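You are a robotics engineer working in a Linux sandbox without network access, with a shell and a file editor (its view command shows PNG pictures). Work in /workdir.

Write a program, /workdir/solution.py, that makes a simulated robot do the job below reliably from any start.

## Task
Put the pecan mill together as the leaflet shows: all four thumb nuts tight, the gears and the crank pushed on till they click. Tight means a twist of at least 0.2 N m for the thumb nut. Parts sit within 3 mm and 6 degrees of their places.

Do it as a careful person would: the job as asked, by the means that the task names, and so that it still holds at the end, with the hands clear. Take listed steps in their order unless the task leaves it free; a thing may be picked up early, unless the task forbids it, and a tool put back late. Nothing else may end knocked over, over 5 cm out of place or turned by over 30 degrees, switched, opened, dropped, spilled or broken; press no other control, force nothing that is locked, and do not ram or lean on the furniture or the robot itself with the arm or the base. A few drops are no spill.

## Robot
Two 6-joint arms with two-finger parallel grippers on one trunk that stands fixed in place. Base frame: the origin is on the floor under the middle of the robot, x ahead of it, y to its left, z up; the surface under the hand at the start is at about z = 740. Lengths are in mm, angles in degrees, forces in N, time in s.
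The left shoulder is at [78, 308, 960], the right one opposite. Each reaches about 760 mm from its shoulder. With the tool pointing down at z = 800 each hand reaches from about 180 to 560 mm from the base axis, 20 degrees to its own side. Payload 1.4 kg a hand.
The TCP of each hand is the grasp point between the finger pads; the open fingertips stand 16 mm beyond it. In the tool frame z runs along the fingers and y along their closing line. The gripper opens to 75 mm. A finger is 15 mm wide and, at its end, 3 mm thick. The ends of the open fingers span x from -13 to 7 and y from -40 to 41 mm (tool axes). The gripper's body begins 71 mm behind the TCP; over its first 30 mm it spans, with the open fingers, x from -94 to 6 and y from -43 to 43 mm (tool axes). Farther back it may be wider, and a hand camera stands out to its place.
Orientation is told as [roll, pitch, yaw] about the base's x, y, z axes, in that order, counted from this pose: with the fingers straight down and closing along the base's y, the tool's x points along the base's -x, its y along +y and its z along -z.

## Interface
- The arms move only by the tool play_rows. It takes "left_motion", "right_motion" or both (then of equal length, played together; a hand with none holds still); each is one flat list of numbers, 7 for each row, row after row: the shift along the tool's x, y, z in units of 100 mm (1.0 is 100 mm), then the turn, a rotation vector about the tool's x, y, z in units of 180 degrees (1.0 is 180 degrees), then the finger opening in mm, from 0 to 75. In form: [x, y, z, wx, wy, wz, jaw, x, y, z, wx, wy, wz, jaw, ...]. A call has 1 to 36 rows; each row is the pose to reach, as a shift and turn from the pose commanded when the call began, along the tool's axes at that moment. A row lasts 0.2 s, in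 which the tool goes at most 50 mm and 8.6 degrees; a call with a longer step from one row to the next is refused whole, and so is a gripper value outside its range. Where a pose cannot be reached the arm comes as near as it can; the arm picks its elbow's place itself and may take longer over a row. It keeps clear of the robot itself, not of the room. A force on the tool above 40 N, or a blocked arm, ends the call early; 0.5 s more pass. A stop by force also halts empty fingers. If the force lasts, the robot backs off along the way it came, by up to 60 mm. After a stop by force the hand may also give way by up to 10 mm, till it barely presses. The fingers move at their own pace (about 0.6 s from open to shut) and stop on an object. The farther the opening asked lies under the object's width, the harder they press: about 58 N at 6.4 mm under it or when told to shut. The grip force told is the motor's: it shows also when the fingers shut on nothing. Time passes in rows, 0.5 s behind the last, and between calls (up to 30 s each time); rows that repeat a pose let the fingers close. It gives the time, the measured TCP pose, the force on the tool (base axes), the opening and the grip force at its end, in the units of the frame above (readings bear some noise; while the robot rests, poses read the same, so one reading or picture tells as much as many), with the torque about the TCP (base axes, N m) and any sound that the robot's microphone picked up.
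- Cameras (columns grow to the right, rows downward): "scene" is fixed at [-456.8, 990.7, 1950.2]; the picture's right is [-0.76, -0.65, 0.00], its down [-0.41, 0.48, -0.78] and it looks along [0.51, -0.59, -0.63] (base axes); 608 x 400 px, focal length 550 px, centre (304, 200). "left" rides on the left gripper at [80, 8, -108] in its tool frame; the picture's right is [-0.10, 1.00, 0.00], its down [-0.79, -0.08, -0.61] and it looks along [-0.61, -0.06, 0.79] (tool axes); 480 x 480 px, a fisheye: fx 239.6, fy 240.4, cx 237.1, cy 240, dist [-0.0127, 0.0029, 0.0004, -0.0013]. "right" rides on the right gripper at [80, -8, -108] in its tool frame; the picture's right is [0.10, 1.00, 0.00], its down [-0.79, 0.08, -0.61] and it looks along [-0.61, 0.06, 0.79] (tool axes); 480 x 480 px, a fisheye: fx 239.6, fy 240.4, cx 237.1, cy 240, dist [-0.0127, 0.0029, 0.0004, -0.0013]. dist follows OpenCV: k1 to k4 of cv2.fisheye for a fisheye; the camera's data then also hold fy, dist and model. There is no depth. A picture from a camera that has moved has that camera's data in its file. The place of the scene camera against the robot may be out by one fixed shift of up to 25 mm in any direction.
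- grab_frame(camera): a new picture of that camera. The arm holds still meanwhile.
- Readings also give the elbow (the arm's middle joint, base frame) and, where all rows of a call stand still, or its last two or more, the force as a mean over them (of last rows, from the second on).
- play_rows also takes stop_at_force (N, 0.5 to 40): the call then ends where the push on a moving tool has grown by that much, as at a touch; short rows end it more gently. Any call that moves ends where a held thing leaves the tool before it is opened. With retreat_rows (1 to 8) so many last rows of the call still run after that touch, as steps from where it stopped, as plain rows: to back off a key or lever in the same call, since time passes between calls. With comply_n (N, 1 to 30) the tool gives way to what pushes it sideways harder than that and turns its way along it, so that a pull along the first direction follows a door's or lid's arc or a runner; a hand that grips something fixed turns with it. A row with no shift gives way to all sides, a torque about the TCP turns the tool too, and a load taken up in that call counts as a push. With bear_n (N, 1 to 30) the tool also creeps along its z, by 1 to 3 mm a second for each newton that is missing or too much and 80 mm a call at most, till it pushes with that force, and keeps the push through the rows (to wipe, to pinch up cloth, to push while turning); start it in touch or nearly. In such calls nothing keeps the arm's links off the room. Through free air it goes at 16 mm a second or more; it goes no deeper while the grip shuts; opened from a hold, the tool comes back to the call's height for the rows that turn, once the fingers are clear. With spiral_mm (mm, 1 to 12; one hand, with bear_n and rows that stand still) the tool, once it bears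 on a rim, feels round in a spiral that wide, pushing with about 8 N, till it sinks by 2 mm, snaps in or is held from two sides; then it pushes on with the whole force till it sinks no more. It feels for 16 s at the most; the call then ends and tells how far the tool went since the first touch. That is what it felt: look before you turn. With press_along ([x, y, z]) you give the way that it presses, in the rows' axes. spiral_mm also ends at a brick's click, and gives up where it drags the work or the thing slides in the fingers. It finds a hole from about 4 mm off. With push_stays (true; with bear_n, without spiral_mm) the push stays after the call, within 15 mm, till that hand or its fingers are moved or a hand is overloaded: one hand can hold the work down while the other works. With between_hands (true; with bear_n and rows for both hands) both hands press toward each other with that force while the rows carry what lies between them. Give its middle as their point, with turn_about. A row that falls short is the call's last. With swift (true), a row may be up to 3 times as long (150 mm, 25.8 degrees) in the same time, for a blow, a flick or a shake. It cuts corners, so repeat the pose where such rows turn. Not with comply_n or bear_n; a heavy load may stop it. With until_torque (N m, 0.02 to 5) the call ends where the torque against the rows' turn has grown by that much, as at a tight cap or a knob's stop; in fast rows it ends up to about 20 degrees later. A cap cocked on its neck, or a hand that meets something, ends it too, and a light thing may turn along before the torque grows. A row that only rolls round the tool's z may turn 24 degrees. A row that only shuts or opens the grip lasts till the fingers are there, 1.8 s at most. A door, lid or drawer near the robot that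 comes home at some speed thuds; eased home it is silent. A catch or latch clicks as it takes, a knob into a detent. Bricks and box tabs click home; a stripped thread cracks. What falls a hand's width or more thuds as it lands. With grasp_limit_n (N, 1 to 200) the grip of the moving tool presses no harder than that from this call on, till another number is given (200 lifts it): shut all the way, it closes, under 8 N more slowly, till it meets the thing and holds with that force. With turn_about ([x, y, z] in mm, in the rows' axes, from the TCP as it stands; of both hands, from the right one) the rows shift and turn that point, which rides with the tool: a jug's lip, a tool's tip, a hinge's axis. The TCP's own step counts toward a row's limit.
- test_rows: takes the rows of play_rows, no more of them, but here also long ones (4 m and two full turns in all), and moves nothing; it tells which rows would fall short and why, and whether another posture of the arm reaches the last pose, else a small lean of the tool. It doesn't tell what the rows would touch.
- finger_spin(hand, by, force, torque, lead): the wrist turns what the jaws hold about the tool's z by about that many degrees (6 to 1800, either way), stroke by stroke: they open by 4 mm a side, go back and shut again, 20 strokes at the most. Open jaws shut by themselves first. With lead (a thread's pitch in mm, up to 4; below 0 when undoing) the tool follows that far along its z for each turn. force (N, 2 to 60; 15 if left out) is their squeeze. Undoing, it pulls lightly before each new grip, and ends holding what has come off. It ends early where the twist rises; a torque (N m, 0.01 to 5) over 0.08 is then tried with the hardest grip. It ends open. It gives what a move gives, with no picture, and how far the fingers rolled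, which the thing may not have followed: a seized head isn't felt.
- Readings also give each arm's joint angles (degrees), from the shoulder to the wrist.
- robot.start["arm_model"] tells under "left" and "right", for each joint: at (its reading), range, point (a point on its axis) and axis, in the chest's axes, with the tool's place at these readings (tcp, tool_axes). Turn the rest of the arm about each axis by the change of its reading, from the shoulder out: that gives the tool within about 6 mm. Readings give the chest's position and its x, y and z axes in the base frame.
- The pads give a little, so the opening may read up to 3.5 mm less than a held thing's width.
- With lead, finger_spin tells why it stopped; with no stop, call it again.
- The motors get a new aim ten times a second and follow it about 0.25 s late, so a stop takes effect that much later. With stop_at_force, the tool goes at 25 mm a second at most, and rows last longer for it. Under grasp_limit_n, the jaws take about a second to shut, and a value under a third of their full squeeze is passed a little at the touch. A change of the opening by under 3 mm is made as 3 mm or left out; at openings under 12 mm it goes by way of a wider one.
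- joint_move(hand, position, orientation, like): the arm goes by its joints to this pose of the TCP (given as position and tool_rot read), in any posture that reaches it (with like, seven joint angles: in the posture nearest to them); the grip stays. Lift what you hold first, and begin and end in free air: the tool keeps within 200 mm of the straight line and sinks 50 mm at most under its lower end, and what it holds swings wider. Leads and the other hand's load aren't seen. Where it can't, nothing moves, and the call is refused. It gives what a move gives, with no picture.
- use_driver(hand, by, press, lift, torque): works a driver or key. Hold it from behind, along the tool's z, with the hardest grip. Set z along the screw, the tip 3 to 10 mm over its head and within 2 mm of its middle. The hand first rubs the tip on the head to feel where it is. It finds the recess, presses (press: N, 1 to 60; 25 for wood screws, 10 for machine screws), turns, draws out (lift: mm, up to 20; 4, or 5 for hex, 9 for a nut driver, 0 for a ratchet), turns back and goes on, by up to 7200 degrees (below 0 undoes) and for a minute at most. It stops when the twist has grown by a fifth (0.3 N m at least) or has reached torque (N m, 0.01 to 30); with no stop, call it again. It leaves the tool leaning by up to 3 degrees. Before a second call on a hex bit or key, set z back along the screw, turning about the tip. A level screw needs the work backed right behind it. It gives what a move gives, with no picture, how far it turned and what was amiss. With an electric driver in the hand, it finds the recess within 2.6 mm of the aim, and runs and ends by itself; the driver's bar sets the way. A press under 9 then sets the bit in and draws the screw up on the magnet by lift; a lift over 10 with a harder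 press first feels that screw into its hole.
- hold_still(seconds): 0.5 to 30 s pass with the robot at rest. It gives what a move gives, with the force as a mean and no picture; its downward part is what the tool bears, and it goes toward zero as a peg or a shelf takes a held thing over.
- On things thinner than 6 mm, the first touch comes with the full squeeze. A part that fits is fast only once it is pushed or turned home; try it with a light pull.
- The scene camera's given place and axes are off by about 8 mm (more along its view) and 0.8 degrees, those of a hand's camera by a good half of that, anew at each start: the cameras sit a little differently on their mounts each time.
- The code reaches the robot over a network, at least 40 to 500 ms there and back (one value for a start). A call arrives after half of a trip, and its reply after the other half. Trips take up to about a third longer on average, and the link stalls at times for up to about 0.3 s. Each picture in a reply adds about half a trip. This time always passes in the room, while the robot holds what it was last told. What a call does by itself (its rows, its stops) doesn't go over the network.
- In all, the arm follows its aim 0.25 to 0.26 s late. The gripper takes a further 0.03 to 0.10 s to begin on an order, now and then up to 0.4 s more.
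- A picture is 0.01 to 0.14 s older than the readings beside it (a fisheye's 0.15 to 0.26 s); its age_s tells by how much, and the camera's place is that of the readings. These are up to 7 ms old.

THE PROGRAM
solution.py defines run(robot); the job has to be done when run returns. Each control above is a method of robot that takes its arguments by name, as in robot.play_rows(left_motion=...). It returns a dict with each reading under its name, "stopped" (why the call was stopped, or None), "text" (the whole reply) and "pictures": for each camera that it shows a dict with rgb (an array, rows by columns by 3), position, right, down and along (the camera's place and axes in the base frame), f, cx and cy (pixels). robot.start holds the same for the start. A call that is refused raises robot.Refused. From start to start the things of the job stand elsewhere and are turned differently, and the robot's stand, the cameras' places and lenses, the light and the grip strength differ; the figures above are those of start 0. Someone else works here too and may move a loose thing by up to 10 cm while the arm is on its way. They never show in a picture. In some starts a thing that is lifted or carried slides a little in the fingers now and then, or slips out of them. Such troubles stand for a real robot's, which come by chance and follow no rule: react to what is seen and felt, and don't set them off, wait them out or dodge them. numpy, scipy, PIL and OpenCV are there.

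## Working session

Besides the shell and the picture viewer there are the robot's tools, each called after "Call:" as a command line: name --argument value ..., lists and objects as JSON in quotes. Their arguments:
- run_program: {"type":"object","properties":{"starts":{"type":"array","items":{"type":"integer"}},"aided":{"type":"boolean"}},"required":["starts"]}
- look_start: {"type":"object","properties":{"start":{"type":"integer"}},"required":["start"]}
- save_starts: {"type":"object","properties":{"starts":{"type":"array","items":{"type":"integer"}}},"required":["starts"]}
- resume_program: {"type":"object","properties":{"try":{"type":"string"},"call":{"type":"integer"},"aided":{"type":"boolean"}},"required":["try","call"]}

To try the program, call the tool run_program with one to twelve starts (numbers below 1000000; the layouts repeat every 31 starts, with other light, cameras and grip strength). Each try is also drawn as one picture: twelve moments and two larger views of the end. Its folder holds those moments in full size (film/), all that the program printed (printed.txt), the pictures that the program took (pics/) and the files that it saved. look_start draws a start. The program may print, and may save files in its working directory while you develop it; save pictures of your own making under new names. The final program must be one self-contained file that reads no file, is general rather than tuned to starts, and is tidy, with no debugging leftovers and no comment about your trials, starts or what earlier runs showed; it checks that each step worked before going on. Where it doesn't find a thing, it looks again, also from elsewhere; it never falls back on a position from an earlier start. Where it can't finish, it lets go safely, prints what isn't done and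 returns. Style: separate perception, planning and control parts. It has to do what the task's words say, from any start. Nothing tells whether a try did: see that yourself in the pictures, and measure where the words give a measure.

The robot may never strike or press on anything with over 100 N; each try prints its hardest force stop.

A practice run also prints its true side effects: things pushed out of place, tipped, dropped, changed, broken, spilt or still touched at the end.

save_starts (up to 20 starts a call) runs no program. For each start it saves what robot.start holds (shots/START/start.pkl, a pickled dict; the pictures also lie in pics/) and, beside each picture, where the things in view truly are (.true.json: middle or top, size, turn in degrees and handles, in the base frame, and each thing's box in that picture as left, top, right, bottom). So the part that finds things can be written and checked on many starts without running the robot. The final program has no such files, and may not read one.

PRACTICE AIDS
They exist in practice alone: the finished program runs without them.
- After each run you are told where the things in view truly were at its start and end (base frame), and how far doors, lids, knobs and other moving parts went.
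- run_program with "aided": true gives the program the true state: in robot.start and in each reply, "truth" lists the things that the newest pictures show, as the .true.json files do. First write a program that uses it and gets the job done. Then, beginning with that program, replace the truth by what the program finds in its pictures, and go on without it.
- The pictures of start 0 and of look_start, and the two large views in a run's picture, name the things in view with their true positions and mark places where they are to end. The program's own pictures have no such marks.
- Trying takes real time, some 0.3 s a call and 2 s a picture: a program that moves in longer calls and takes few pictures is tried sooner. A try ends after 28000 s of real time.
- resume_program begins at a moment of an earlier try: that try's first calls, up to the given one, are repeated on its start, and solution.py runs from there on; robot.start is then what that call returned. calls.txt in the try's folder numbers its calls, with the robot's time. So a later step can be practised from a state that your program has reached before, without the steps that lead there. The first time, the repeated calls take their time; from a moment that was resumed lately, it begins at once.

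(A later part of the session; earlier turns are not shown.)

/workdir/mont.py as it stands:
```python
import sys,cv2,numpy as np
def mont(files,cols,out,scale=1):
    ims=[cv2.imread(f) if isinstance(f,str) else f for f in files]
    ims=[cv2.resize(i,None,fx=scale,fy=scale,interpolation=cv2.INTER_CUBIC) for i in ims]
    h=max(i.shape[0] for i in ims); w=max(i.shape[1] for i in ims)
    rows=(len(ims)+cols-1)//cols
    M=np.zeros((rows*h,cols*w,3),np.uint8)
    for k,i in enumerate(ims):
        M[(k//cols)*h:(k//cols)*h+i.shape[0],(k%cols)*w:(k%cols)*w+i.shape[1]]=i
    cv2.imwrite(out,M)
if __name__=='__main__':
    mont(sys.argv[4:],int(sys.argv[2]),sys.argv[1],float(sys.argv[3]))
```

```bash
cd /workdir; grep -vE "  (drag|in|see|held|mill|shut|down) " runs/034_start98/log.txt | cut -c1-190 | sed -n '8,400p' | awk '/stroke/{n++; if(n%6 && $0!~/hard/) next} {print}' | cut -c1-170
```

```text
  218 take catch box [309.0 255.0 740.0] 1 cost 0.7 jaw 17.2 z [0.1 -0.3 -0.9]
  232 lay catch box [352.0 276.0 740.0]
  249 take catch box [352.0 276.0 740.0] 1 cost 1.8 jaw 17.2 z [0.1 -0.1 -1.0]
  262 insert catch box left z [0.2 0.1 -1.0]
  298   confirm catch box 1.29 [1.5 0.4 3.4 -1.1 -0.7 1.6] [TRUE [[-0.3 -66.6 30.0] 1 0 [748.0 792.0]]]
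  298 STEP 3 sliding the catch box home calls 143 cpu 38
  298 knob left [-0.0 -0.8 -0.6] [0.9 0.2 -0.3]
  326   confirm catch box 1.3 [-1.4 -2.7 0.9 -1.3 -0.7 3.5] [TRUE [[0.8 -22.0 30.0] 0 0 [748.0 792.0]]]
  326 STEP 4 putting the white bearing in calls 161 cpu 39
  326 take white bearing [293.0 411.0 742.0] 1 cost 2.0 jaw 24 z [0.0 0.3 -0.9]
  342 insert white bearing left z [0.3 0.1 -0.9]
  372   confirm white bearing 1.32 [-1.6 1.1 2.2 1.8 3.9 -0.2] [TRUE [[-0.6 45.3 102.0] 0 0 [830.0 855.0]]]
  372 STEP 5 putting the white bearing in calls 188 cpu 39
  372 take white bearing [687.0 370.0 742.0] 1 cost 5.6 jaw 38.4 z [0.5 -0.4 -0.8]
  387 lay white bearing [580.0 180.0 740.0]
  402 take white bearing [580.0 180.0 740.0] 1 cost 2.2 jaw 24 z [0.3 -0.2 -0.9]
  413 insert white bearing left z [0.3 0.1 -0.9]
  443   confirm white bearing 1.42 [-2.4 0.9 4.4 0.8 4.8 0.1] [TRUE [[-1.3 -42.3 102.0] 0 0 [830.0 855.0]]]
  443 STEP 6 putting the black roller in calls 230 cpu 41
  443 take black roller [540.0 350.0 769.0] 1 cost 1.5 jaw 75.0 z [0.0 0.3 -1.0]
  457 insert black roller left z [0.6 0.2 -0.8]
  487   confirm black roller 1.32 [11.7 3.0 -9.5 0.1 0.0 0.6] [TRUE [[-19.8 -7.3 114.0] 1 90 [834.0 875.0]]]
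  487 STEP 7 putting the silver roller in calls 257 cpu 43
  487 take silver roller [538.0 284.0 769.0] 1 cost 1.8 jaw 75.0 z [0.0 -0.0 -1.0]
  502 insert silver roller left z [0.1 0.0 -1.0]
  530   confirm silver roller 1.32 [0.3 -0.3 1.9 2.3 -0.0 -0.1] [TRUE [[19.9 -17.4 114.0] 0 90 [834.0 875.0]]]
  530 STEP 8 putting the blue bearing in calls 283 cpu 44
  530 take blue bearing [398.0 536.0 737.0] 1 cost 1.6 jaw 24 z [0.1 0.6 -0.8]
  544 insert blue bearing left z [0.6 0.2 -0.8]
  576   confirm blue bearing 1.3 [-0.7 -0.5 -0.7 -0.1 -0.3 0.3] [TRUE [[-0.6 45.3 132.0] -180 0 [855.0 889.0]]]
  576 STEP 9 putting the blue bearing in calls 310 cpu 45
  576 take blue bearing [345.0 512.0 737.0] 1 cost 1.7 jaw 24 z [0.1 0.6 -0.8]
  589 insert blue bearing left z [0.6 0.2 -0.8]
  618   confirm blue bearing 1.25 [2.3 0.4 1.4 1.1 0.1 0.1] [TRUE [[-0.3 -42.6 132.0] 0 0 [855.0 889.0]]]
  618 STEP 10 putting the hopper in calls 336 cpu 46
  618 take hopper [521.0 -114.0 740.0] -1 cost 1.0 jaw 17.2 z [0.6 -0.3 -0.8]
  636 insert hopper right z [-0.0 0.7 -0.8]
  666   confirm hopper 1.33 [-0.3 0.2 0.1 0.0 0.2 -0.3] [TRUE [[-0.5 1.4 180.0] -180 0 [890.0 950.0]]]
  666 STEP 11 putting the thumb nut in calls 362 cpu 47
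  666 take thumb nut [405.0 -2.0 740.0] 1 cost 2.7 jaw 40 z [0.3 0.1 -0.9]
  691 insert thumb nut left z [0.3 0.1 -0.9]
  714   seek 0 -1.9
  721   confirm thumb nut 0.96 [-0.8 -0.5 -1.1 -1.5 -2.6 -0.0] [TRUE [[-73.7 45.7 169.0] -38 0 [901.0 918.0]]]
  721 STEP 12 tightening the thumb nut calls 386 cpu 48
  721 screw left 9 tilt 10
  771   stroke  1.0 0.02 w 25.9 [0.2 -2.6 1.6 0.4 0.1 -0.1]  
  805   stroke  2.0 0.01 w 25.9 [0.0 -2.8 1.9 0.3 0.3 -0.1]  
  838   stroke  3.0 0.04 w 25.9 [-0.6 -2.6 1.9 0.3 0.0 -0.3]  
  871   stroke  4.0 0.03 w 25.9 [-0.9 -1.3 1.9 0.3 0.2 -0.3]  
  905   stroke  5.0 0.04 w 25.7 [-0.3 -2.4 1.7 0.2 0.2 -0.1]  
  938   stroke  6.0 -0.02 w 25.2 [-0.4 -2.4 1.5 0.3 0.2 -0.2]  
  949   stroke hard 6.2 0.36 w 25.2 [2.5 -2.2 2.2 -0.3 0.9 -2.1]  [TRUE [[-73.7 45.7 163.0] -62 0 [895.0 912.0]]]
  953   stroke hard 6.2 0.48 w 24.2 [1.3 -2.7 2.0 -0.4 0.8 -3.3]  [TRUE [[-73.7 45.7 163.0] -72 0 [895.0 912.0]]]
  960   confirm thumb nut 0.95 [1.3 -0.9 0.8 -0.1 0.6 0.0] [TRUE [[-73.7 45.7 163.0] -72 0 [895.0 912.0]]]
  960 STEP 13 putting the thumb nut in calls 439 cpu 49
  960 take thumb nut [345.0 -405.0 740.0] -1 cost 2.3 jaw 40 z [0.0 -0.5 -0.9]
  977 insert thumb nut right z [0.4 0.2 -0.9]
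 1000   seek 0 -0.3
 1007   confirm thumb nut 0.9 [-2.0 0.4 0.0 1.0 0.1 0.0] [TRUE [[73.7 45.6 169.0] -143 0 [901.0 918.0]]]
 1007 STEP 14 tightening the thumb nut calls 463 cpu 51
 1014 screw left 10 tilt 10
 1058   stroke  0.6 0.04 w 24.7 [-0.4 2.1 -0.1 -0.3 -0.1 -0.1]  
 1093   stroke  1.7 0.01 w 24.7 [0.0 2.2 -0.5 -0.4 -0.0 0.1]  
 1129   stroke  2.8 0.03 w 24.7 [0.8 2.2 -0.1 -0.4 0.3 0.1]  
 1164   stroke  3.9 0.02 w 24.7 [0.5 1.9 -0.7 -0.4 -0.0 -0.0]  
 1201   stroke  5.1 0.06 w 24.7 [1.0 2.1 -1.0 -0.5 0.3 0.1]  
 1238   stroke  6.2 0.13 w 24.7 [-0.9 2.2 -0.6 -0.7 -0.6 -0.6]  
 1243   stroke hard 6.2 0.28 w 25.2 [-0.0 1.6 0.1 -0.7 -0.4 -1.7]  [TRUE [[73.7 45.6 163.0] -168 0 [895.0 912.0]]]
 1247   stroke hard 6.3 0.36 w 24.2 [-0.3 1.6 -0.3 -0.6 -0.4 -2.4]  [TRUE [[73.7 45.6 163.0] -177 0 [895.0 912.0]]]
 1252   stroke hard 6.3 0.39 w 24.0 [-1.6 1.4 -0.1 -0.6 -0.3 -2.3]  [TRUE [[73.7 45.6 163.0] -177 0 [895.0 912.0]]]
 1258   confirm thumb nut 1.04 [-0.3 -0.3 2.3 -1.2 -1.7 -0.0] [TRUE [[73.7 45.6 163.0] -178 0 [895.0 912.0]]]
 1258 STEP 15 putting the thumb nut in calls 518 cpu 52
 1258 take thumb nut [341.0 -264.0 740.0] 1 cost 3.2 jaw 40 z [0.4 -0.7 -0.6]
 1275 insert thumb nut left z [0.2 -0.8 -0.6]
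 1303   seek 0 3.0
 1305   seen short [0.3 0.4 3.1]
 1325   seek 0 3.1
 1326   seen short [-0.8 1.9 2.9]
 1345   seek 0 8.1
 1354   seek 1 7.9
 1364   seek 2 8.1
 1365   seen short [-1.2 -2.2 7.8]
 1369 TROUBLE the thumb nut does not go in @put_in>insert
 1369 insert thumb nut left z [0.2 -0.8 -0.6]
 1388   seek 0 3.5
 1390   seen short [1.7 1.0 3.0]
 1409   seek 0 7.6
 1418   seek 1 7.3
 1427   seek 2 7.7
 1429   seen short [-2.1 -2.0 7.7]
 1453   seek 0 7.9
 1462   seek 1 7.9
 1471   seek 2 8.0
 1473   seen short [-2.5 -1.3 7.8]
 1476 TROUBLE the thumb nut does not go in @put_in>insert
 1476 insert thumb nut left z [0.2 -0.8 -0.6]
 1497   seek 0 3.5
 1506   seek 0 3.1
 1508   seen short [3.4 2.4 3.2]
 1528   seek 0 7.6
 1538   seek 1 7.2
 1547   seek 2 7.3
 1548   seen short [-2.4 0.8 7.6]
 1573   seek 0 7.6
 1582   seek 1 7.4
 1592   seek 2 7.2
 1593   seen short [0.2 -0.3 8.3]
 1597 TROUBLE the thumb nut does not go in @put_in>insert
 1597 insert thumb nut left z [0.2 -0.8 -0.6]
 1615   seek 0 7.2
 1624   seek 1 2.7
 1634   seek 0 2.8
 1635   seen short [0.3 3.7 2.7]
 1654   seek 0 7.3
 1663   seek 1 6.9
 1672   seek 2 6.8
 1674   seen short [-2.6 1.0 7.6]
 1693   seek 0 7.3
 1702   seek 1 7.2
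 1711   seek 2 7.1
 1713   seen short [-0.8 -0.7 7.2]
 1716 TROUBLE the thumb nut does not go in @put_in>insert
 1716 insert thumb nut left z [0.2 -0.8 -0.6]
 1739   seek 0 7.6
 1748   seek 1 -1.0
 1756   confirm thumb nut 0.93 [-0.1 0.4 -1.4 0.0 -0.5 0.0] [TRUE [[-74.6 -42.9 169.0] -94 0 [901.0 918.0]]]
 1756 STEP 16 tightening the thumb nut calls 719 cpu 59
 1756 screw left 12 tilt 0
 1805   stroke  0.7 -0.01 w 25.9 [1.3 0.1 0.2 0.2 0.5 -0.3]  
 1846   stroke  2.1 0.0 w 25.9 [1.3 -0.1 1.3 0.2 0.7 -0.6]  
 1888   stroke  3.4 -0.07 w 25.9 [1.2 0.2 1.6 0.3 0.3 -0.5]  
 1930   stroke  4.8 0.02 w 24.5 [0.4 0.9 1.5 0.4 0.2 -0.3]  
 1972   stroke  6.2 0.23 w 25.9 [0.3 -0.0 2.1 0.4 0.4 -1.9]  
 1977   stroke hard 6.2 0.28 w 25.9 [1.3 0.1 1.9 0.1 0.7 -2.6]  [TRUE [[-74.6 -42.9 163.0] -133 0 [895.0 912.0]]]
 1982   stroke hard 6.3 0.41 w 25.2 [0.1 0.5 2.3 -0.1 0.5 -3.8]  [TRUE [[-74.6 -42.9 163.0] -144 0 [895.0 912.0]]]
 1987   stroke hard 6.3 0.52 w 24.0 [-0.4 0.5 1.8 -0.1 0.4 -4.5]  [TRUE [[-74.6 -42.9 163.0] -151 0 [895.0 912.0]]]
 1995   confirm thumb nut 1.0 [1.1 1.0 0.8 -0.5 -0.0 -0.0] [TRUE [[-74.6 -42.9 163.0] -152 0 [895.0 912.0]]]
 1995 STEP 17 putting the thumb nut in calls 767 cpu 61
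 1995 take thumb nut [293.0 26.0 740.0] -1 cost 2.3 jaw 40 z [0.2 0.6 -0.8]
 2015 insert thumb nut right z [0.5 0.4 -0.8]
 2041   confirm thumb nut 1.16 [-2.2 -0.2 -1.0 -0.0 -0.3 0.0] [TRUE [[73.7 -43.3 169.0] 68 0 [901.0 918.0]]]
 2041 STEP 18 tightening the thumb nut calls 792 cpu 62
 2050 screw left 12 tilt 30
 2088   stroke  0.7 0.04 w 25.9 [-1.7 -0.5 2.8 0.3 -0.6 0.1]  
 2128   stroke  2.1 0.04 w 25.9 [-2.5 -0.4 3.4 0.2 -0.7 -0.2]  
 2167   stroke  3.4 0.03 w 25.9 [-2.6 -0.6 2.6 0.4 -0.9 0.1]  
 2207   stroke  4.8 0.04 w 25.9 [-2.2 -0.6 2.2 0.1 -0.6 -0.4]  
 2246   stroke  6.2 0.1 w 25.7 [0.2 -0.7 -0.3 -0.1 -0.0 -1.0]  
 2258   stroke hard 6.5 0.19 w 24.2 [-0.9 -0.2 1.3 -0.2 -0.2 -1.2]  [TRUE [[73.7 -43.3 163.0] 52 0 [895.0 912.0]]]
 2262   stroke hard 6.5 0.17 w 24.2 [-1.5 0.1 1.4 -0.1 -0.3 -1.2]  [TRUE [[73.7 -43.3 163.0] 52 0 [895.0 912.0]]]
 2267   stroke hard 6.5 0.19 w 24.2 [-1.2 0.1 1.5 -0.0 -0.2 -1.2]  [TRUE [[73.7 -43.3 163.0] 52 0 [895.0 912.0]]]
 2271   stroke hard 6.6 0.14 w 24.2 [-1.1 0.2 1.5 0.0 -0.2 -1.1]  [TRUE [[73.7 -43.3 163.0] 51 0 [895.0 912.0]]]
 2276   stroke hard 6.6 0.13 w 24.2 [-1.2 0.3 1.3 0.1 -0.3 -1.0]  [TRUE [[73.7 -43.3 163.0] 51 0 [895.0 912.0]]]
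 2280   stroke hard 6.7 0.14 w 24.2 [-0.6 0.1 1.5 -0.1 0.1 -0.9]  [TRUE [[73.7 -43.3 163.0] 51 0 [895.0 912.0]]]
 2284   stroke hard 6.7 0.17 w 24.2 [-0.9 0.0 1.4 -0.2 -0.4 -0.9]  [TRUE [[73.7 -43.3 163.0] 51 0 [895.0 912.0]]]
 2289   stroke hard 6.8 0.15 w 24.2 [-0.5 0.2 1.2 -0.1 0.0 -0.8]  [TRUE [[73.7 -43.3 163.0] 51 0 [895.0 912.0]]]
 2293   stroke hard 6.8 0.07 w 24.2 [-0.7 0.1 1.2 -0.2 -0.2 -0.6]  [TRUE [[73.7 -43.3 163.0] 51 0 [895.0 912.0]]]
 2304   stroke hard 7.1 0.2 w 24.5 [1.1 0.5 0.1 -0.0 0.3 -0.7]  [TRUE [[73.7 -43.3 163.0] 50 0 [895.0 912.0]]]
 2309   stroke hard 7.1 -0.04 w 24.2 [0.1 0.5 1.0 -0.1 -0.0 -0.5]  [TRUE [[73.7 -43.3 163.0] 50 0 [895.0 912.0]]]
 2314   STOP left at [28.0 -9.0 130.4 28.4 91.2 3.4] rows [33.1 -6.6 127.4 35.9 107.6 33.8] [27.6 -9.9 131.0 30.4 90.6 2.5] [stopped in row 22 (left hand): the held thing
 2319   stroke hard 7.1 -0.01 w 24.5 [0.8 0.3 0.3 -0.1 -0.1 -0.4]  [TRUE [[73.7 -43.3 163.0] 49 0 [895.0 912.0]]]
 2324   STOP left at [32.5 -6.9 127.5 33.5 108.0 32.3] rows [32.9 -5.9 127.4 35.9 107.6 33.8] [27.6 -9.9 131.0 30.4 90.6 2.5] [stopped in row 18 (left hand): the held thi
 2328   stroke hard 7.2 -0.06 w 24.5 [1.0 0.5 -0.3 -0.0 0.1 0.0]  [TRUE [[73.7 -43.3 163.0] 49 0 [895.0 912.0]]]
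 2334   STOP left at [32.1 -7.8 128.2 32.6 106.5 29.9] rows [32.9 -5.9 127.4 35.5 107.6 34.2] [27.6 -9.9 131.0 30.4 90.6 2.5] [stopped in row 18 (left hand): the held thi
 2334   stroke  7.2 inf w 23.8 [0.0 -0.0 0.0 0.0 0.0 0.0]  
 2338   stroke hard 7.2 -0.1 w 24.7 [1.9 0.7 -0.3 -0.1 0.1 -0.1]  [TRUE [[73.4 -44.2 163.0] 48 0 [895.0 912.0]]]
 2349   stroke hard 7.5 -0.1 w 24.7 [1.5 0.7 -0.2 0.1 0.1 -0.3]  [TRUE [[74.4 -44.5 163.0] 48 0 [895.0 912.0]]]
 2354   STOP left at [32.4 -6.7 127.5 33.2 108.2 32.5] rows [32.9 -5.9 127.4 35.5 108.0 33.8] [27.6 -9.9 131.0 30.4 90.6 2.5] [stopped in row 18 (left hand): the held thi
 2358   stroke hard 7.5 -0.06 w 24.7 [1.7 0.6 -0.4 -0.1 0.2 -0.1]  [TRUE [[74.4 -44.5 163.0] 48 0 [895.0 912.0]]]
 2364   stroke  7.8 0.15 w 26.2 [2.5 -0.0 -1.3 -0.4 0.1 -1.5]  
 2369   stroke hard 7.8 -0.08 w 24.7 [1.9 0.8 -0.7 -0.4 -0.0 -0.4]  [TRUE [[73.4 -44.2 163.0] 47 0 [895.0 912.0]]]
 2380   stroke hard 8.1 -0.03 w 25.0 [2.1 0.8 -0.5 -0.2 0.2 -0.4]  [TRUE [[74.4 -42.0 163.0] 47 0 [895.0 912.0]]]
 2385   STOP left at [32.0 -7.7 128.5 32.1 106.2 28.3] rows [32.9 -5.9 127.4 35.0 107.6 33.8] [27.6 -9.9 131.0 30.4 90.6 2.5] [stopped in row 18 (left hand): the held thi
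 2389   stroke hard 8.1 0.13 w 25.0 [2.9 0.9 -0.6 -0.2 0.2 -0.7]  [TRUE [[74.4 -42.0 163.0] 45 0 [895.0 912.0]]]
 2393   stroke hard 8.2 0.14 w 25.2 [2.4 0.7 -0.8 -0.3 0.1 -0.8]  [TRUE [[74.4 -42.0 163.0] 45 0 [895.0 912.0]]]
 2398   stroke hard 8.2 0.21 w 25.2 [2.9 0.8 -0.8 -0.4 0.1 -0.9]  [TRUE [[74.4 -42.0 163.0] 44 0 [895.0 912.0]]]
 2402   stroke hard 8.2 0.06 w 25.2 [2.7 0.9 -0.8 -0.2 0.2 -0.8]  [TRUE [[74.4 -42.0 163.0] 44 0 [895.0 912.0]]]
 2413   stroke hard 8.5 0.23 w 25.2 [2.9 1.2 -0.9 -0.2 0.4 -0.9]  [TRUE [[74.4 -42.0 163.0] 44 0 [895.0 912.0]]]
 2417   stroke hard 8.6 0.21 w 25.2 [2.9 1.1 -0.9 -0.4 0.2 -1.0]  [TRUE [[74.4 -42.0 163.0] 43 0 [895.0 912.0]]]
 2421   stroke hard 8.6 0.12 w 25.2 [3.0 1.0 -0.7 -0.6 0.4 -1.0]  [TRUE [[74.4 -42.0 163.0] 43 0 [895.0 912.0]]]
 2425   stroke hard 8.6 0.21 w 25.2 [2.8 1.1 -0.8 -0.2 0.3 -1.0]  [TRUE [[74.4 -42.0 163.0] 43 0 [895.0 912.0]]]
 2430   stroke hard 8.7 0.23 w 25.2 [3.2 1.4 -0.8 -0.3 0.3 -0.8]  [TRUE [[74.4 -42.0 163.0] 43 0 [895.0 912.0]]]
 2434   stroke hard 8.7 0.14 w 25.2 [3.2 1.3 -0.9 -0.4 0.3 -1.0]  [TRUE [[74.4 -42.0 163.0] 42 0 [895.0 912.0]]]
 2438   stroke hard 8.8 0.15 w 25.4 [2.8 1.0 -0.9 -0.5 0.3 -1.0]  [TRUE [[74.4 -42.0 163.0] 42 0 [895.0 912.0]]]
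 2442   stroke hard 8.8 0.13 w 25.4 [2.7 1.2 -0.7 -0.5 0.3 -1.1]  [TRUE [[74.4 -42.0 163.0] 42 0 [895.0 912.0]]]
 2447   stroke hard 8.9 0.22 w 25.4 [3.0 1.2 -0.8 -0.4 0.2 -1.1]  [TRUE [[74.4 -42.0 163.0] 41 0 [895.0 912.0]]]
 2451   stroke hard 8.9 0.19 w 25.4 [2.8 1.2 -0.8 -0.8 0.5 -1.1]  [TRUE [[74.4 -42.0 163.0] 41 0 [895.0 912.0]]]
 2455   stroke hard 8.9 0.2 w 25.7 [3.0 1.3 -0.6 -0.4 0.3 -1.0]  [TRUE [[74.4 -42.0 163.0] 39 0 [895.0 912.0]]]
 2460   stroke hard 9.0 0.25 w 25.7 [2.6 1.4 -0.7 -0.4 0.2 -1.1]  [TRUE [[74.4 -42.0 163.0] 38 0 [895.0 912.0]]]
 2464   stroke hard 9.0 0.17 w 25.7 [2.8 1.3 -0.6 -0.5 0.1 -1.5]  [TRUE [[74.1 -42.9 163.0] 36 0 [895.0 912.0]]]
 2468   stroke hard 9.1 0.34 w 25.9 [2.1 1.2 -0.3 -0.7 0.2 -1.9]  [TRUE [[74.1 -42.9 163.0] 33 0 [895.0 912.0]]]
 2472   stroke hard 9.1 0.34 w 25.9 [1.7 1.4 0.2 -0.9 0.3 -2.4]  [TRUE [[74.1 -42.9 163.0] 30 0 [895.0 912.0]]]
 2479   confirm thumb nut 0.9 [2.0 0.0 0.3 0.7 -0.0 0.0] [TRUE [[74.1 -42.9 163.0] 30 0 [895.0 912.0]]]
 2479 STEP 19 putting the black gear in calls 919 cpu 65
 2479 take black gear [258.0 -39.0 740.0] 1 cost 2.1 jaw 34 z [0.0 -0.5 -0.9]
 2495 insert black gear left z [0.5 -0.8 -0.4]
 2539   press 8 True [-0.7 0.5 0.7] [-1.8 7.7 0.0] [-6.2 3.2 -5.0] 
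 2541   press 12 True [-0.8 -0.4 0.9] [-2.8 10.9 -0.8] [-6.1 3.2 -5.1] 
 2544   press 16 True [-1.2 -0.7 0.9] [-3.3 14.0 -0.4] [-6.3 4.5 -4.2] 
 2546   press 20 True [-1.0 -2.3 1.2] [-4.9 16.4 -1.7] [-6.3 4.5 -4.2] heard: snap
 2566   confirm black gear 1.04 [0.7 -0.6 0.5 -0.4 -1.7 -0.1] [TRUE [[-21.2 -63.5 114.0] 0 90 [830.0 878.0]]]
 2566 STEP 20 putting the brass gear in calls 959 cpu 70
 2566 take brass gear [330.0 -48.0 740.0] 1 cost 2.1 jaw 34 z [0.4 -0.3 -0.9]
 2585 insert brass gear left z [0.5 -0.8 -0.4]
 2632   press 8 True [-0.3 0.1 0.9] [-2.0 7.6 -1.5] [-5.7 3.0 -4.6] 
 2634   press 12 True [-1.0 -0.7 0.8] [-3.2 11.0 -1.1] [-5.7 2.8 -4.7] 
 2637   press 16 True [-1.1 -1.1 1.1] [-4.5 13.6 -0.9] [-6.1 4.7 -4.1] 
 2639   press 20 True [-1.1 -2.2 1.0] [-4.4 15.7 -1.2] [-6.4 4.6 -4.4] heard: snap
 2660   confirm brass gear 1.1 [3.4 -1.1 -1.0 -0.7 -1.6 0.2] [TRUE [[19.3 -63.6 114.0] -180 90 [827.0 882.0]]]
 2660 STEP 21 putting the crank in calls 1001 cpu 77
 2660 take crank [340.0 -140.0 751.0] -1 cost 2.6 jaw 34 z [-0.0 0.0 -1.0]
 2678 hand over crank to grip 21
 2688 TROUBLE the crank is not where it was @put_in>fetch>regrasp>hand_over>close_in
 2691 hand over crank to grip 21
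 2694 TROUBLE the crank is not where it was @put_in>fetch>regrasp>hand_over>close_in
 2697 hand over crank to grip 21
 2700 TROUBLE the crank is not where it was @put_in>fetch>regrasp>hand_over>close_in
 2703 hand over crank to grip 21
 2705 DEVSTOP time
 2705 END cpu 81 MB 259
```

```bash
cd /workdir; show(){ echo == $1; awk -v a=$2 -v b=$3 '$1>=a && $1<=b' runs/034_start$1/log.txt | cut -c1-${4:-150}; }; show 95 200 246 120; show 97 375 402 120; show 104 455 490 120;  show 99 120 600 | grep -E "shove|drag -?1|take|mill l|mill r" | head -32; show 100 500 600 130; show 101 240 325 150
```

```text
== 95
  200   mill right 0.65 [-8.2 -7.0 2.5 -0.2 0.1 1.2]
  200 shove [455.0 58.0] -74 2 []
  200 STEP 2 putting the catch box in calls 90 cpu 35
  200 take catch box [324.0 224.0 740.0] 1 cost 1.9 jaw 17.2 z [0.0 0.0 -1.0]
  213   see catch box 0.42 [-12.6 19.0 0.5 0.3 -0.0 -0.7]
  213 TROUBLE the catch box is not where it was @put_in>fetch>take>close_in
  236 search 0 3 [[catch box [385.0 255.0 740.0] 1.13]] doubtful []
  236 take catch box [385.0 255.0 740.0] 1 cost 1.9 jaw 17.2 z [0.0 -0.2 -1.0]
  240   see catch box 1.1 [3.1 1.1 -0.7 -0.4 0.1 -0.2]
  242   see catch box 1.08 [-1.1 -2.7 1.6 -0.8 -0.4 -0.9]
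  244   STOP left at [8.6 16.3 129.2 30.1 83.6 -70.0] rows [8.6 21.4 130.9 24.6 80.2 -70.7] [8.6 21.4 130.9 24.6 80.2 -7
  244 TROUBLE the left arm stopped: stopped in row 1 (left hand): the force on the tool passed its limit at 46 N (the re
== 97
  375   seek 1 9.6
  376   in 1.6 10.5 [-2.3 -10.5 1.6]
  384   seek 2 10.2
  385   in 2.2 10.4 [-0.8 -10.4 1.6]
  391 TROUBLE the catch box does not slide home @slide_box_home
  393 knob left [0.5 -0.7 -0.5] [0.4 0.7 -0.6]
  395   see catch box 1.47 [-5.8 -4.8 3.6 0.6 -1.1 6.4]
  396   see catch box 1.42 [-0.3 0.0 1.3 0.7 0.1 0.5]
  399   shut [0.8 0.5 -0.2 -0.0 0.3 -0.2] w 0.0
  402 TROUBLE the catch box is not where it was @slide_box_home>close_in
== 104
  461   seek 0 7.7
  463   in -0.3 7.7 [0.2 -7.7 2.0]
  471   seek 1 7.1
  473   in -0.9 7.8 [-0.8 -7.8 1.5]
  480   seek 2 7.2
  482   in -0.8 7.8 [0.8 -7.8 2.3]
  489 TROUBLE the catch box does not slide home @slide_box_home
  169 take white bearing [401.0 69.0 741.0] 1 cost 1.1 jaw 24 z [0.3 -0.4 -0.9]
  196 drag -1 18 21 21 to [460.0 125.0] -105
  209   mill right 0.77 [0.4 3.4 1.8 -0.2 0.1 -0.5]
  307   mill right 0.67 [13.0 20.1 5.6 0.4 0.9 -5.1]
  307 shove [460.0 125.0] -105 3 []
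  307 drag 1 6 3 3 to [460.0 125.0] -105
  318   mill left 0.75 [4.5 -3.7 -0.3 -0.1 -0.1 0.0]
  340   mill left 0.74 [4.9 3.0 0.3 0.0 0.0 -0.3]
  340 shove [460.0 125.0] -105 2 []
  340 drag 1 6 2 2 to [460.0 125.0] -105
  342   mill left 0.74 [1.2 -0.6 -0.3 -0.1 -0.0 -0.1]
  360   mill left 0.75 [2.8 4.6 0.5 0.0 0.0 0.2]
  360 shove [460.0 125.0] -105 2 []
  360 drag 1 6 2 2 to [460.0 125.0] -105
  362   mill left 0.75 [2.0 -0.7 -0.2 -0.1 -0.0 -0.2]
  380   mill left 0.75 [2.2 5.9 0.3 0.0 0.0 0.1]
  380 shove [460.0 125.0] -105 2 []
  380 drag 1 6 2 2 to [460.0 125.0] -105
  382   mill left 0.75 [1.4 -0.5 -0.1 -0.1 -0.1 -0.1]
  400   mill left 0.75 [1.7 5.0 0.4 0.0 0.0 0.2]
  400 shove [460.0 125.0] -105 2 []
  400 drag 1 6 2 2 to [460.0 125.0] -105
  402   mill left 0.75 [2.2 -0.9 -0.1 -0.0 -0.1 -0.3]
  420   mill left 0.75 [1.3 5.0 0.6 0.0 0.1 0.2]
  420 shove [460.0 125.0] -105 2 []
  420 drag 1 6 2 2 to [460.0 125.0] -105
  422   mill left 0.75 [2.0 -0.6 -0.1 -0.1 -0.0 -0.3]
  440   mill left 0.74 [1.8 4.9 0.4 0.1 0.0 0.0]
  440 shove [460.0 125.0] -105 2 []
  440 drag 1 6 2 2 to [460.0 125.0] -105
  442   mill left 0.74 [1.4 -0.4 -0.2 -0.1 -0.0 -0.1]
  460   mill left 0.75 [3.4 4.9 0.6 -0.0 0.0 0.0]
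== 100
  501   in 60.0 60.0 [-1.0 1.9 60.0]
  503   in 52.0 52.2 [-1.2 -0.7 52.2]
  505   in 44.2 44.2 [-0.1 1.1 44.2]
  506   in 36.2 36.5 [-0.9 -0.2 36.5]
  508   in 28.5 28.8 [-0.4 0.2 28.8]
  510   in 20.8 21.5 [-1.1 0.6 21.5]
  511   in 13.5 13.5 [-0.8 0.1 13.5]
  513   in 5.5 6.0 [-0.3 0.3 6.0]
  515   in -2.0 -0.2 [-0.8 0.5 -0.2]
  516   in -3 -0.5 [-0.9 0.1 -0.5]
  522   mill left 0.65 [0.5 -0.7 0.6 -0.1 0.2 -0.2]
  522   confirm white bearing 1.12 [-4.2 0.4 3.3 -1.1 1.0 -1.9] [TRUE [[-0.0 45.0 102.0] -1 0 [830.0 855.0]]]
  522 STEP 5 putting the white bearing in calls 226 cpu 42
  522 take white bearing [448.0 -48.0 740.0] 1 cost 2.7 jaw 24 z [0.3 0.2 -0.9]
  527   see white bearing 1.33 [5.4 1.9 1.9 1.3 -0.8 -0.3]
  529   see white bearing 1.28 [1.4 -0.8 2.2 0.6 -1.1 0.1]
  532   shut [1.0 0.8 -1.5 -0.2 -0.0 0.3] w 9.2
  535   held 0.73  [0.5 -1.2 0.3 -2.2 0.2 0.1] w 9.2
  535 insert white bearing left z [0.3 0.0 -0.9]
  540   held 0.69  [0.9 -0.6 -0.4 -0.1 0.6 -0.1] w 9.2
  540   mill left 0.71 [1.0 -2.1 -1.4 -0.0 0.0 0.0]
  542   held 0.69  [-0.2 -0.9 1.4 -0.9 -0.2 -0.0] w 9.2
  542   mill left 0.71 [0.5 -2.4 -1.1 -0.0 0.0 0.1]
  547   in 57.5 63.3 [-2.8 1.6 63.3]
  554   seek 0 63.6
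  556   in 55.6 62.7 [-3.6 0.6 62.7]
  564   seek 1 63.3
  565   in 55.3 62.9 [-3.9 0.8 62.9]
  573   seek 2 63.6
  574   in 55.6 63.1 [-2.9 0.6 63.1]
  574   held 0.75  [-1.1 -1.1 2.8 -1.9 -0.3 0.0] w 8.8
  574   mill left 0.71 [1.1 -1.8 -1.7 0.1 -0.1 0.0]
  574   seen short [-1.8 0.7 64.8]
  577   held 0.75  [-0.6 -1.1 2.1 -2.0 -0.0 0.2] w 8.8
  577   mill left 0.74 [0.7 -1.3 -0.7 -0.0 0.1 -0.1]
  580   held 0.72  [-0.5 -1.0 2.0 -1.6 0.1 0.1] w 8.8
  580   mill left 0.72 [2.0 -0.8 -1.7 -0.0 -0.0 -0.2]
  584   in 57.5 64.3 [-2.9 0.8 64.3]
  592   seek 0 64.7
  593   in 56.7 64.2 [-3.2 1.3 64.2]
== 101
  244   drag [-3.1 1.6 0.9] [-0.5 0.2 0.1] [11.5 1.1 -1.7] 6.0 [[[639.0 110.0 825.0] -81.0 0]]
  246   drag [-7.4 -0.9 0.5] [-1.6 0.1 0.1] [12.1 1.2 -1.0] 6.0 [[[637.0 111.0 826.0] -80.0 1]]
  249   drag [-8.3 -4.7 -1.1] [-2.7 -0.6 0.0] [11.0 2.8 -4.3] 6.0 [[[631.0 113.0 826.0] -78.0 2]]
  252   drag [-10.2 -5.8 -1.1] [-4.1 -1.5 -0.1] [13.4 3.6 -3.0] 6.0 [[[626.0 112.0 827.0] -78.0 2]]
  255   drag [-7.6 -5.7 -1.1] [-5.0 -2.2 -0.1] [13.8 4.7 -2.5] 6.0 [[[616.0 111.0 829.0] -77.0 4]]
  258   drag [-6.5 -5.7 -1.2] [-5.8 -3.0 -0.2] [12.0 5.6 0.7] 6.0 [[[607.0 110.0 830.0] -77.0 5]]
  260   drag [-5.7 -4.8 -1.3] [-6.3 -3.5 -0.3] [12.4 6.4 0.2] 6.0 [[[599.0 108.0 831.0] -77.0 6]]
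  263   drag [-7.1 -4.8 -1.3] [-7.1 -4.1 -0.3] [11.6 7.5 0.3] 6.0 [[[593.0 107.0 833.0] -76.0 7]]
  266   drag [-4.8 -2.9 -0.6] [-7.5 -4.3 -0.3] [12.6 7.1 0.3] 6.0 [[[584.0 103.0 835.0] -77.0 9]]
  268   drag [-7.5 -3.7 -0.7] [-8.2 -4.7 -0.4] [13.3 7.7 1.2] 6.0 [[[579.0 103.0 836.0] -76.0 11]]
  271   drag [-8.0 -3.3 -0.5] [-9.0 -4.9 -0.4] [12.2 8.4 2.6] 6.0 [[[574.0 101.0 839.0] -76.0 14]]
  274   drag [-5.9 -2.4 -0.5] [-9.4 -5.1 -0.4] [11.4 9.0 5.1] 6.0 [[[566.0 100.0 842.0] -76.0 18]]
  277   drag [-4.5 -1.8 -0.0] [-9.6 -5.1 -0.4] [9.9 9.6 7.5] 6.0 [[[560.0 98.0 845.0] -76.0 22]]
  280   drag [-5.0 -1.9 0.0] [-9.9 -5.1 -0.3] [10.4 9.2 6.7] 6.0 [[[554.0 97.0 847.0] -76.0 25]]
  282   drag [-5.8 -2.0 0.1] [-10.3 -5.2 -0.3] [9.6 10.0 7.1] 6.0 [[[549.0 95.0 848.0] -76.0 28]]
  285   drag [-8.2 -2.1 -0.2] [-11.0 -5.2 -0.3] [10.0 9.7 7.3] 6.0 [[[545.0 94.0 849.0] -76.0 30]]
  288   drag [-7.1 -1.8 -0.3] [-11.5 -5.2 -0.3] [9.3 8.2 7.4] 6.0 [[[538.0 93.0 849.0] -75.0 33]]
  291   drag [-5.9 -0.9 -0.1] [-11.8 -5.1 -0.3] [7.7 9.8 7.8] 6.0 [[[532.0 91.0 850.0] -75.0 36]]
  294   drag [-1.3 0.7 -0.2] [-11.4 -4.7 -0.3] [7.2 8.0 8.2] 6.0 [[[524.0 89.0 850.0] -75.0 40]]
  296   drag [-0.2 1.0 0.1] [-10.9 -4.3 -0.3] [5.7 7.9 10.4] 6.0 [[[518.0 88.0 850.0] -75.0 43]]
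  300   STOP left at [32.0 20.6 104.1 23.3 121.3 35.6] rows [35.5 24.7 106.0 36.7 104.4 31.7] [36.1 23.8 107.2 36.2 105.1 32.5] [stops so far: 1 stopp
  306 TROUBLE the left arm stopped: stopped in row 6 (left hand): the arm was blocked; the commanded pose is now the measured one @stand_mill>drag>lea
  308 shove [460.0 75.0] -75 3 []
  308 drag 1 6 3 3 to [460.0 75.0] -75
  324   mill left 0.16 [-11.9 32.7 6.1 1.0 -0.5 -1.8]
  324 TROUBLE the mill is not where it was @stand_mill>drag>grasp_mill>look_at_mill
```

```bash
cd /workdir; R=runs/034_start; python3 mont.py v/a.jpg 3 0.6 ${R}95/n024[02]* ${R}100/n0542* ${R}100/n0574* $(ls ${R}98/n0487* | tail -1) $(ls ${R}98/n2688* | tail -1); grep -A8 "^ 2678" ${R}98/log.txt | cut -c1-150; awk '$1>=275' ${R}105/log.txt | cut -c1-130 | grep -v "  in"| head -20
```

```text
 2678   held 0.62  [-2.1 -0.0 2.7 0.4 -3.4 0.2] w 19.2
 2678 hand over crank to grip 21
 2684   held 0.64  [-2.8 0.1 4.1 -0.7 -4.3 -0.3] w 19.2
 2688   see crank 0.77 [-0.6 -4.5 0.5 -6.8 -1.8 -1.6]
 2688 TROUBLE the crank is not where it was @put_in>fetch>regrasp>hand_over>close_in
 2691 hand over crank to grip 21
 2693   held 0.65  [-3.1 0.1 4.5 -1.1 -4.4 -0.6] w 19.2
 2694   see crank 0.67 [-2.2 -2.7 4.6 -3.1 0.0 -0.7]
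 2694 TROUBLE the crank is not where it was @put_in>fetch>regrasp>hand_over>close_in
 2697 hand over crank to grip 21
  278   see catch box 1.26 [2.7 1.7 -0.2 -0.1 0.5 -0.5]
  280   see catch box 1.26 [0.4 -0.9 2.0 -1.1 0.2 -1.1]
  283   shut [0.4 0.3 0.4 -0.1 -0.0 -0.2] w 3.4
  285   held 0.73  [-1.8 0.3 1.5 -0.8 0.0 -0.8] w 3.0
  285 insert catch box left z [0.0 -0.0 -1.0]
  293   held 0.69  [-1.3 0.3 0.7 -0.9 0.4 -0.7] w 3.0
  293   mill left 0.63 [2.9 3.6 3.1 0.2 0.0 0.1]
  301   held 0.6  [-1.5 0.3 1.0 -1.2 0.4 -0.9] w 3.0
  301   mill left 0.67 [3.1 3.9 3.2 0.2 -0.1 0.1]
  322   mill left 0.69 [2.9 1.4 2.2 0.1 -0.2 -0.0]
  322   confirm catch box 1.08 [1.9 7.0 1.6 -0.7 -0.5 1.6] [TRUE [[2.0 -61.0 30.0] 1 0 [748.0 792.0]]]
  322 STEP 3 sliding the catch box home calls 162 cpu 40
  322 knob left [0.8 0.2 -0.6] [0.0 0.9 0.3]
  335   STOP left at [49.2 18.2 135.6 -38.8 142.4 27.6] rows [47.0 6.1 109.9 -10.2 131.0 15.7] [50.6 26.7 143.8 -12.3 136.1 27.9] 
  335 TROUBLE the left arm stopped: out of reach @slide_box_home>close_in>go>travel>follow>play
  336   STOP left at [49.2 18.2 135.6 -38.8 142.4 27.6] rows [50.1 16.8 136.6 -37.9 143.5 28.5] [53.7 13.2 139.1 -34.8 146.9 30.8]
  336 TROUBLE the left arm stopped: out of reach @recover>withdraw>glide>follow>play
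  337   STOP left at [49.2 18.2 135.6 -38.8 142.5 27.6] rows [50.1 16.8 136.6 -37.9 143.5 28.5] [53.7 13.2 139.1 -34.8 146.9 30.8]
  337 TROUBLE the left arm stopped: out of reach @recover>withdraw>glide>follow>play
  338   STOP left at [49.2 18.2 135.6 -38.9 142.6 27.6] rows [50.2 16.6 136.7 -37.8 143.8 28.6] [53.7 13.2 139.1 -34.8 147.0 30.9]
```

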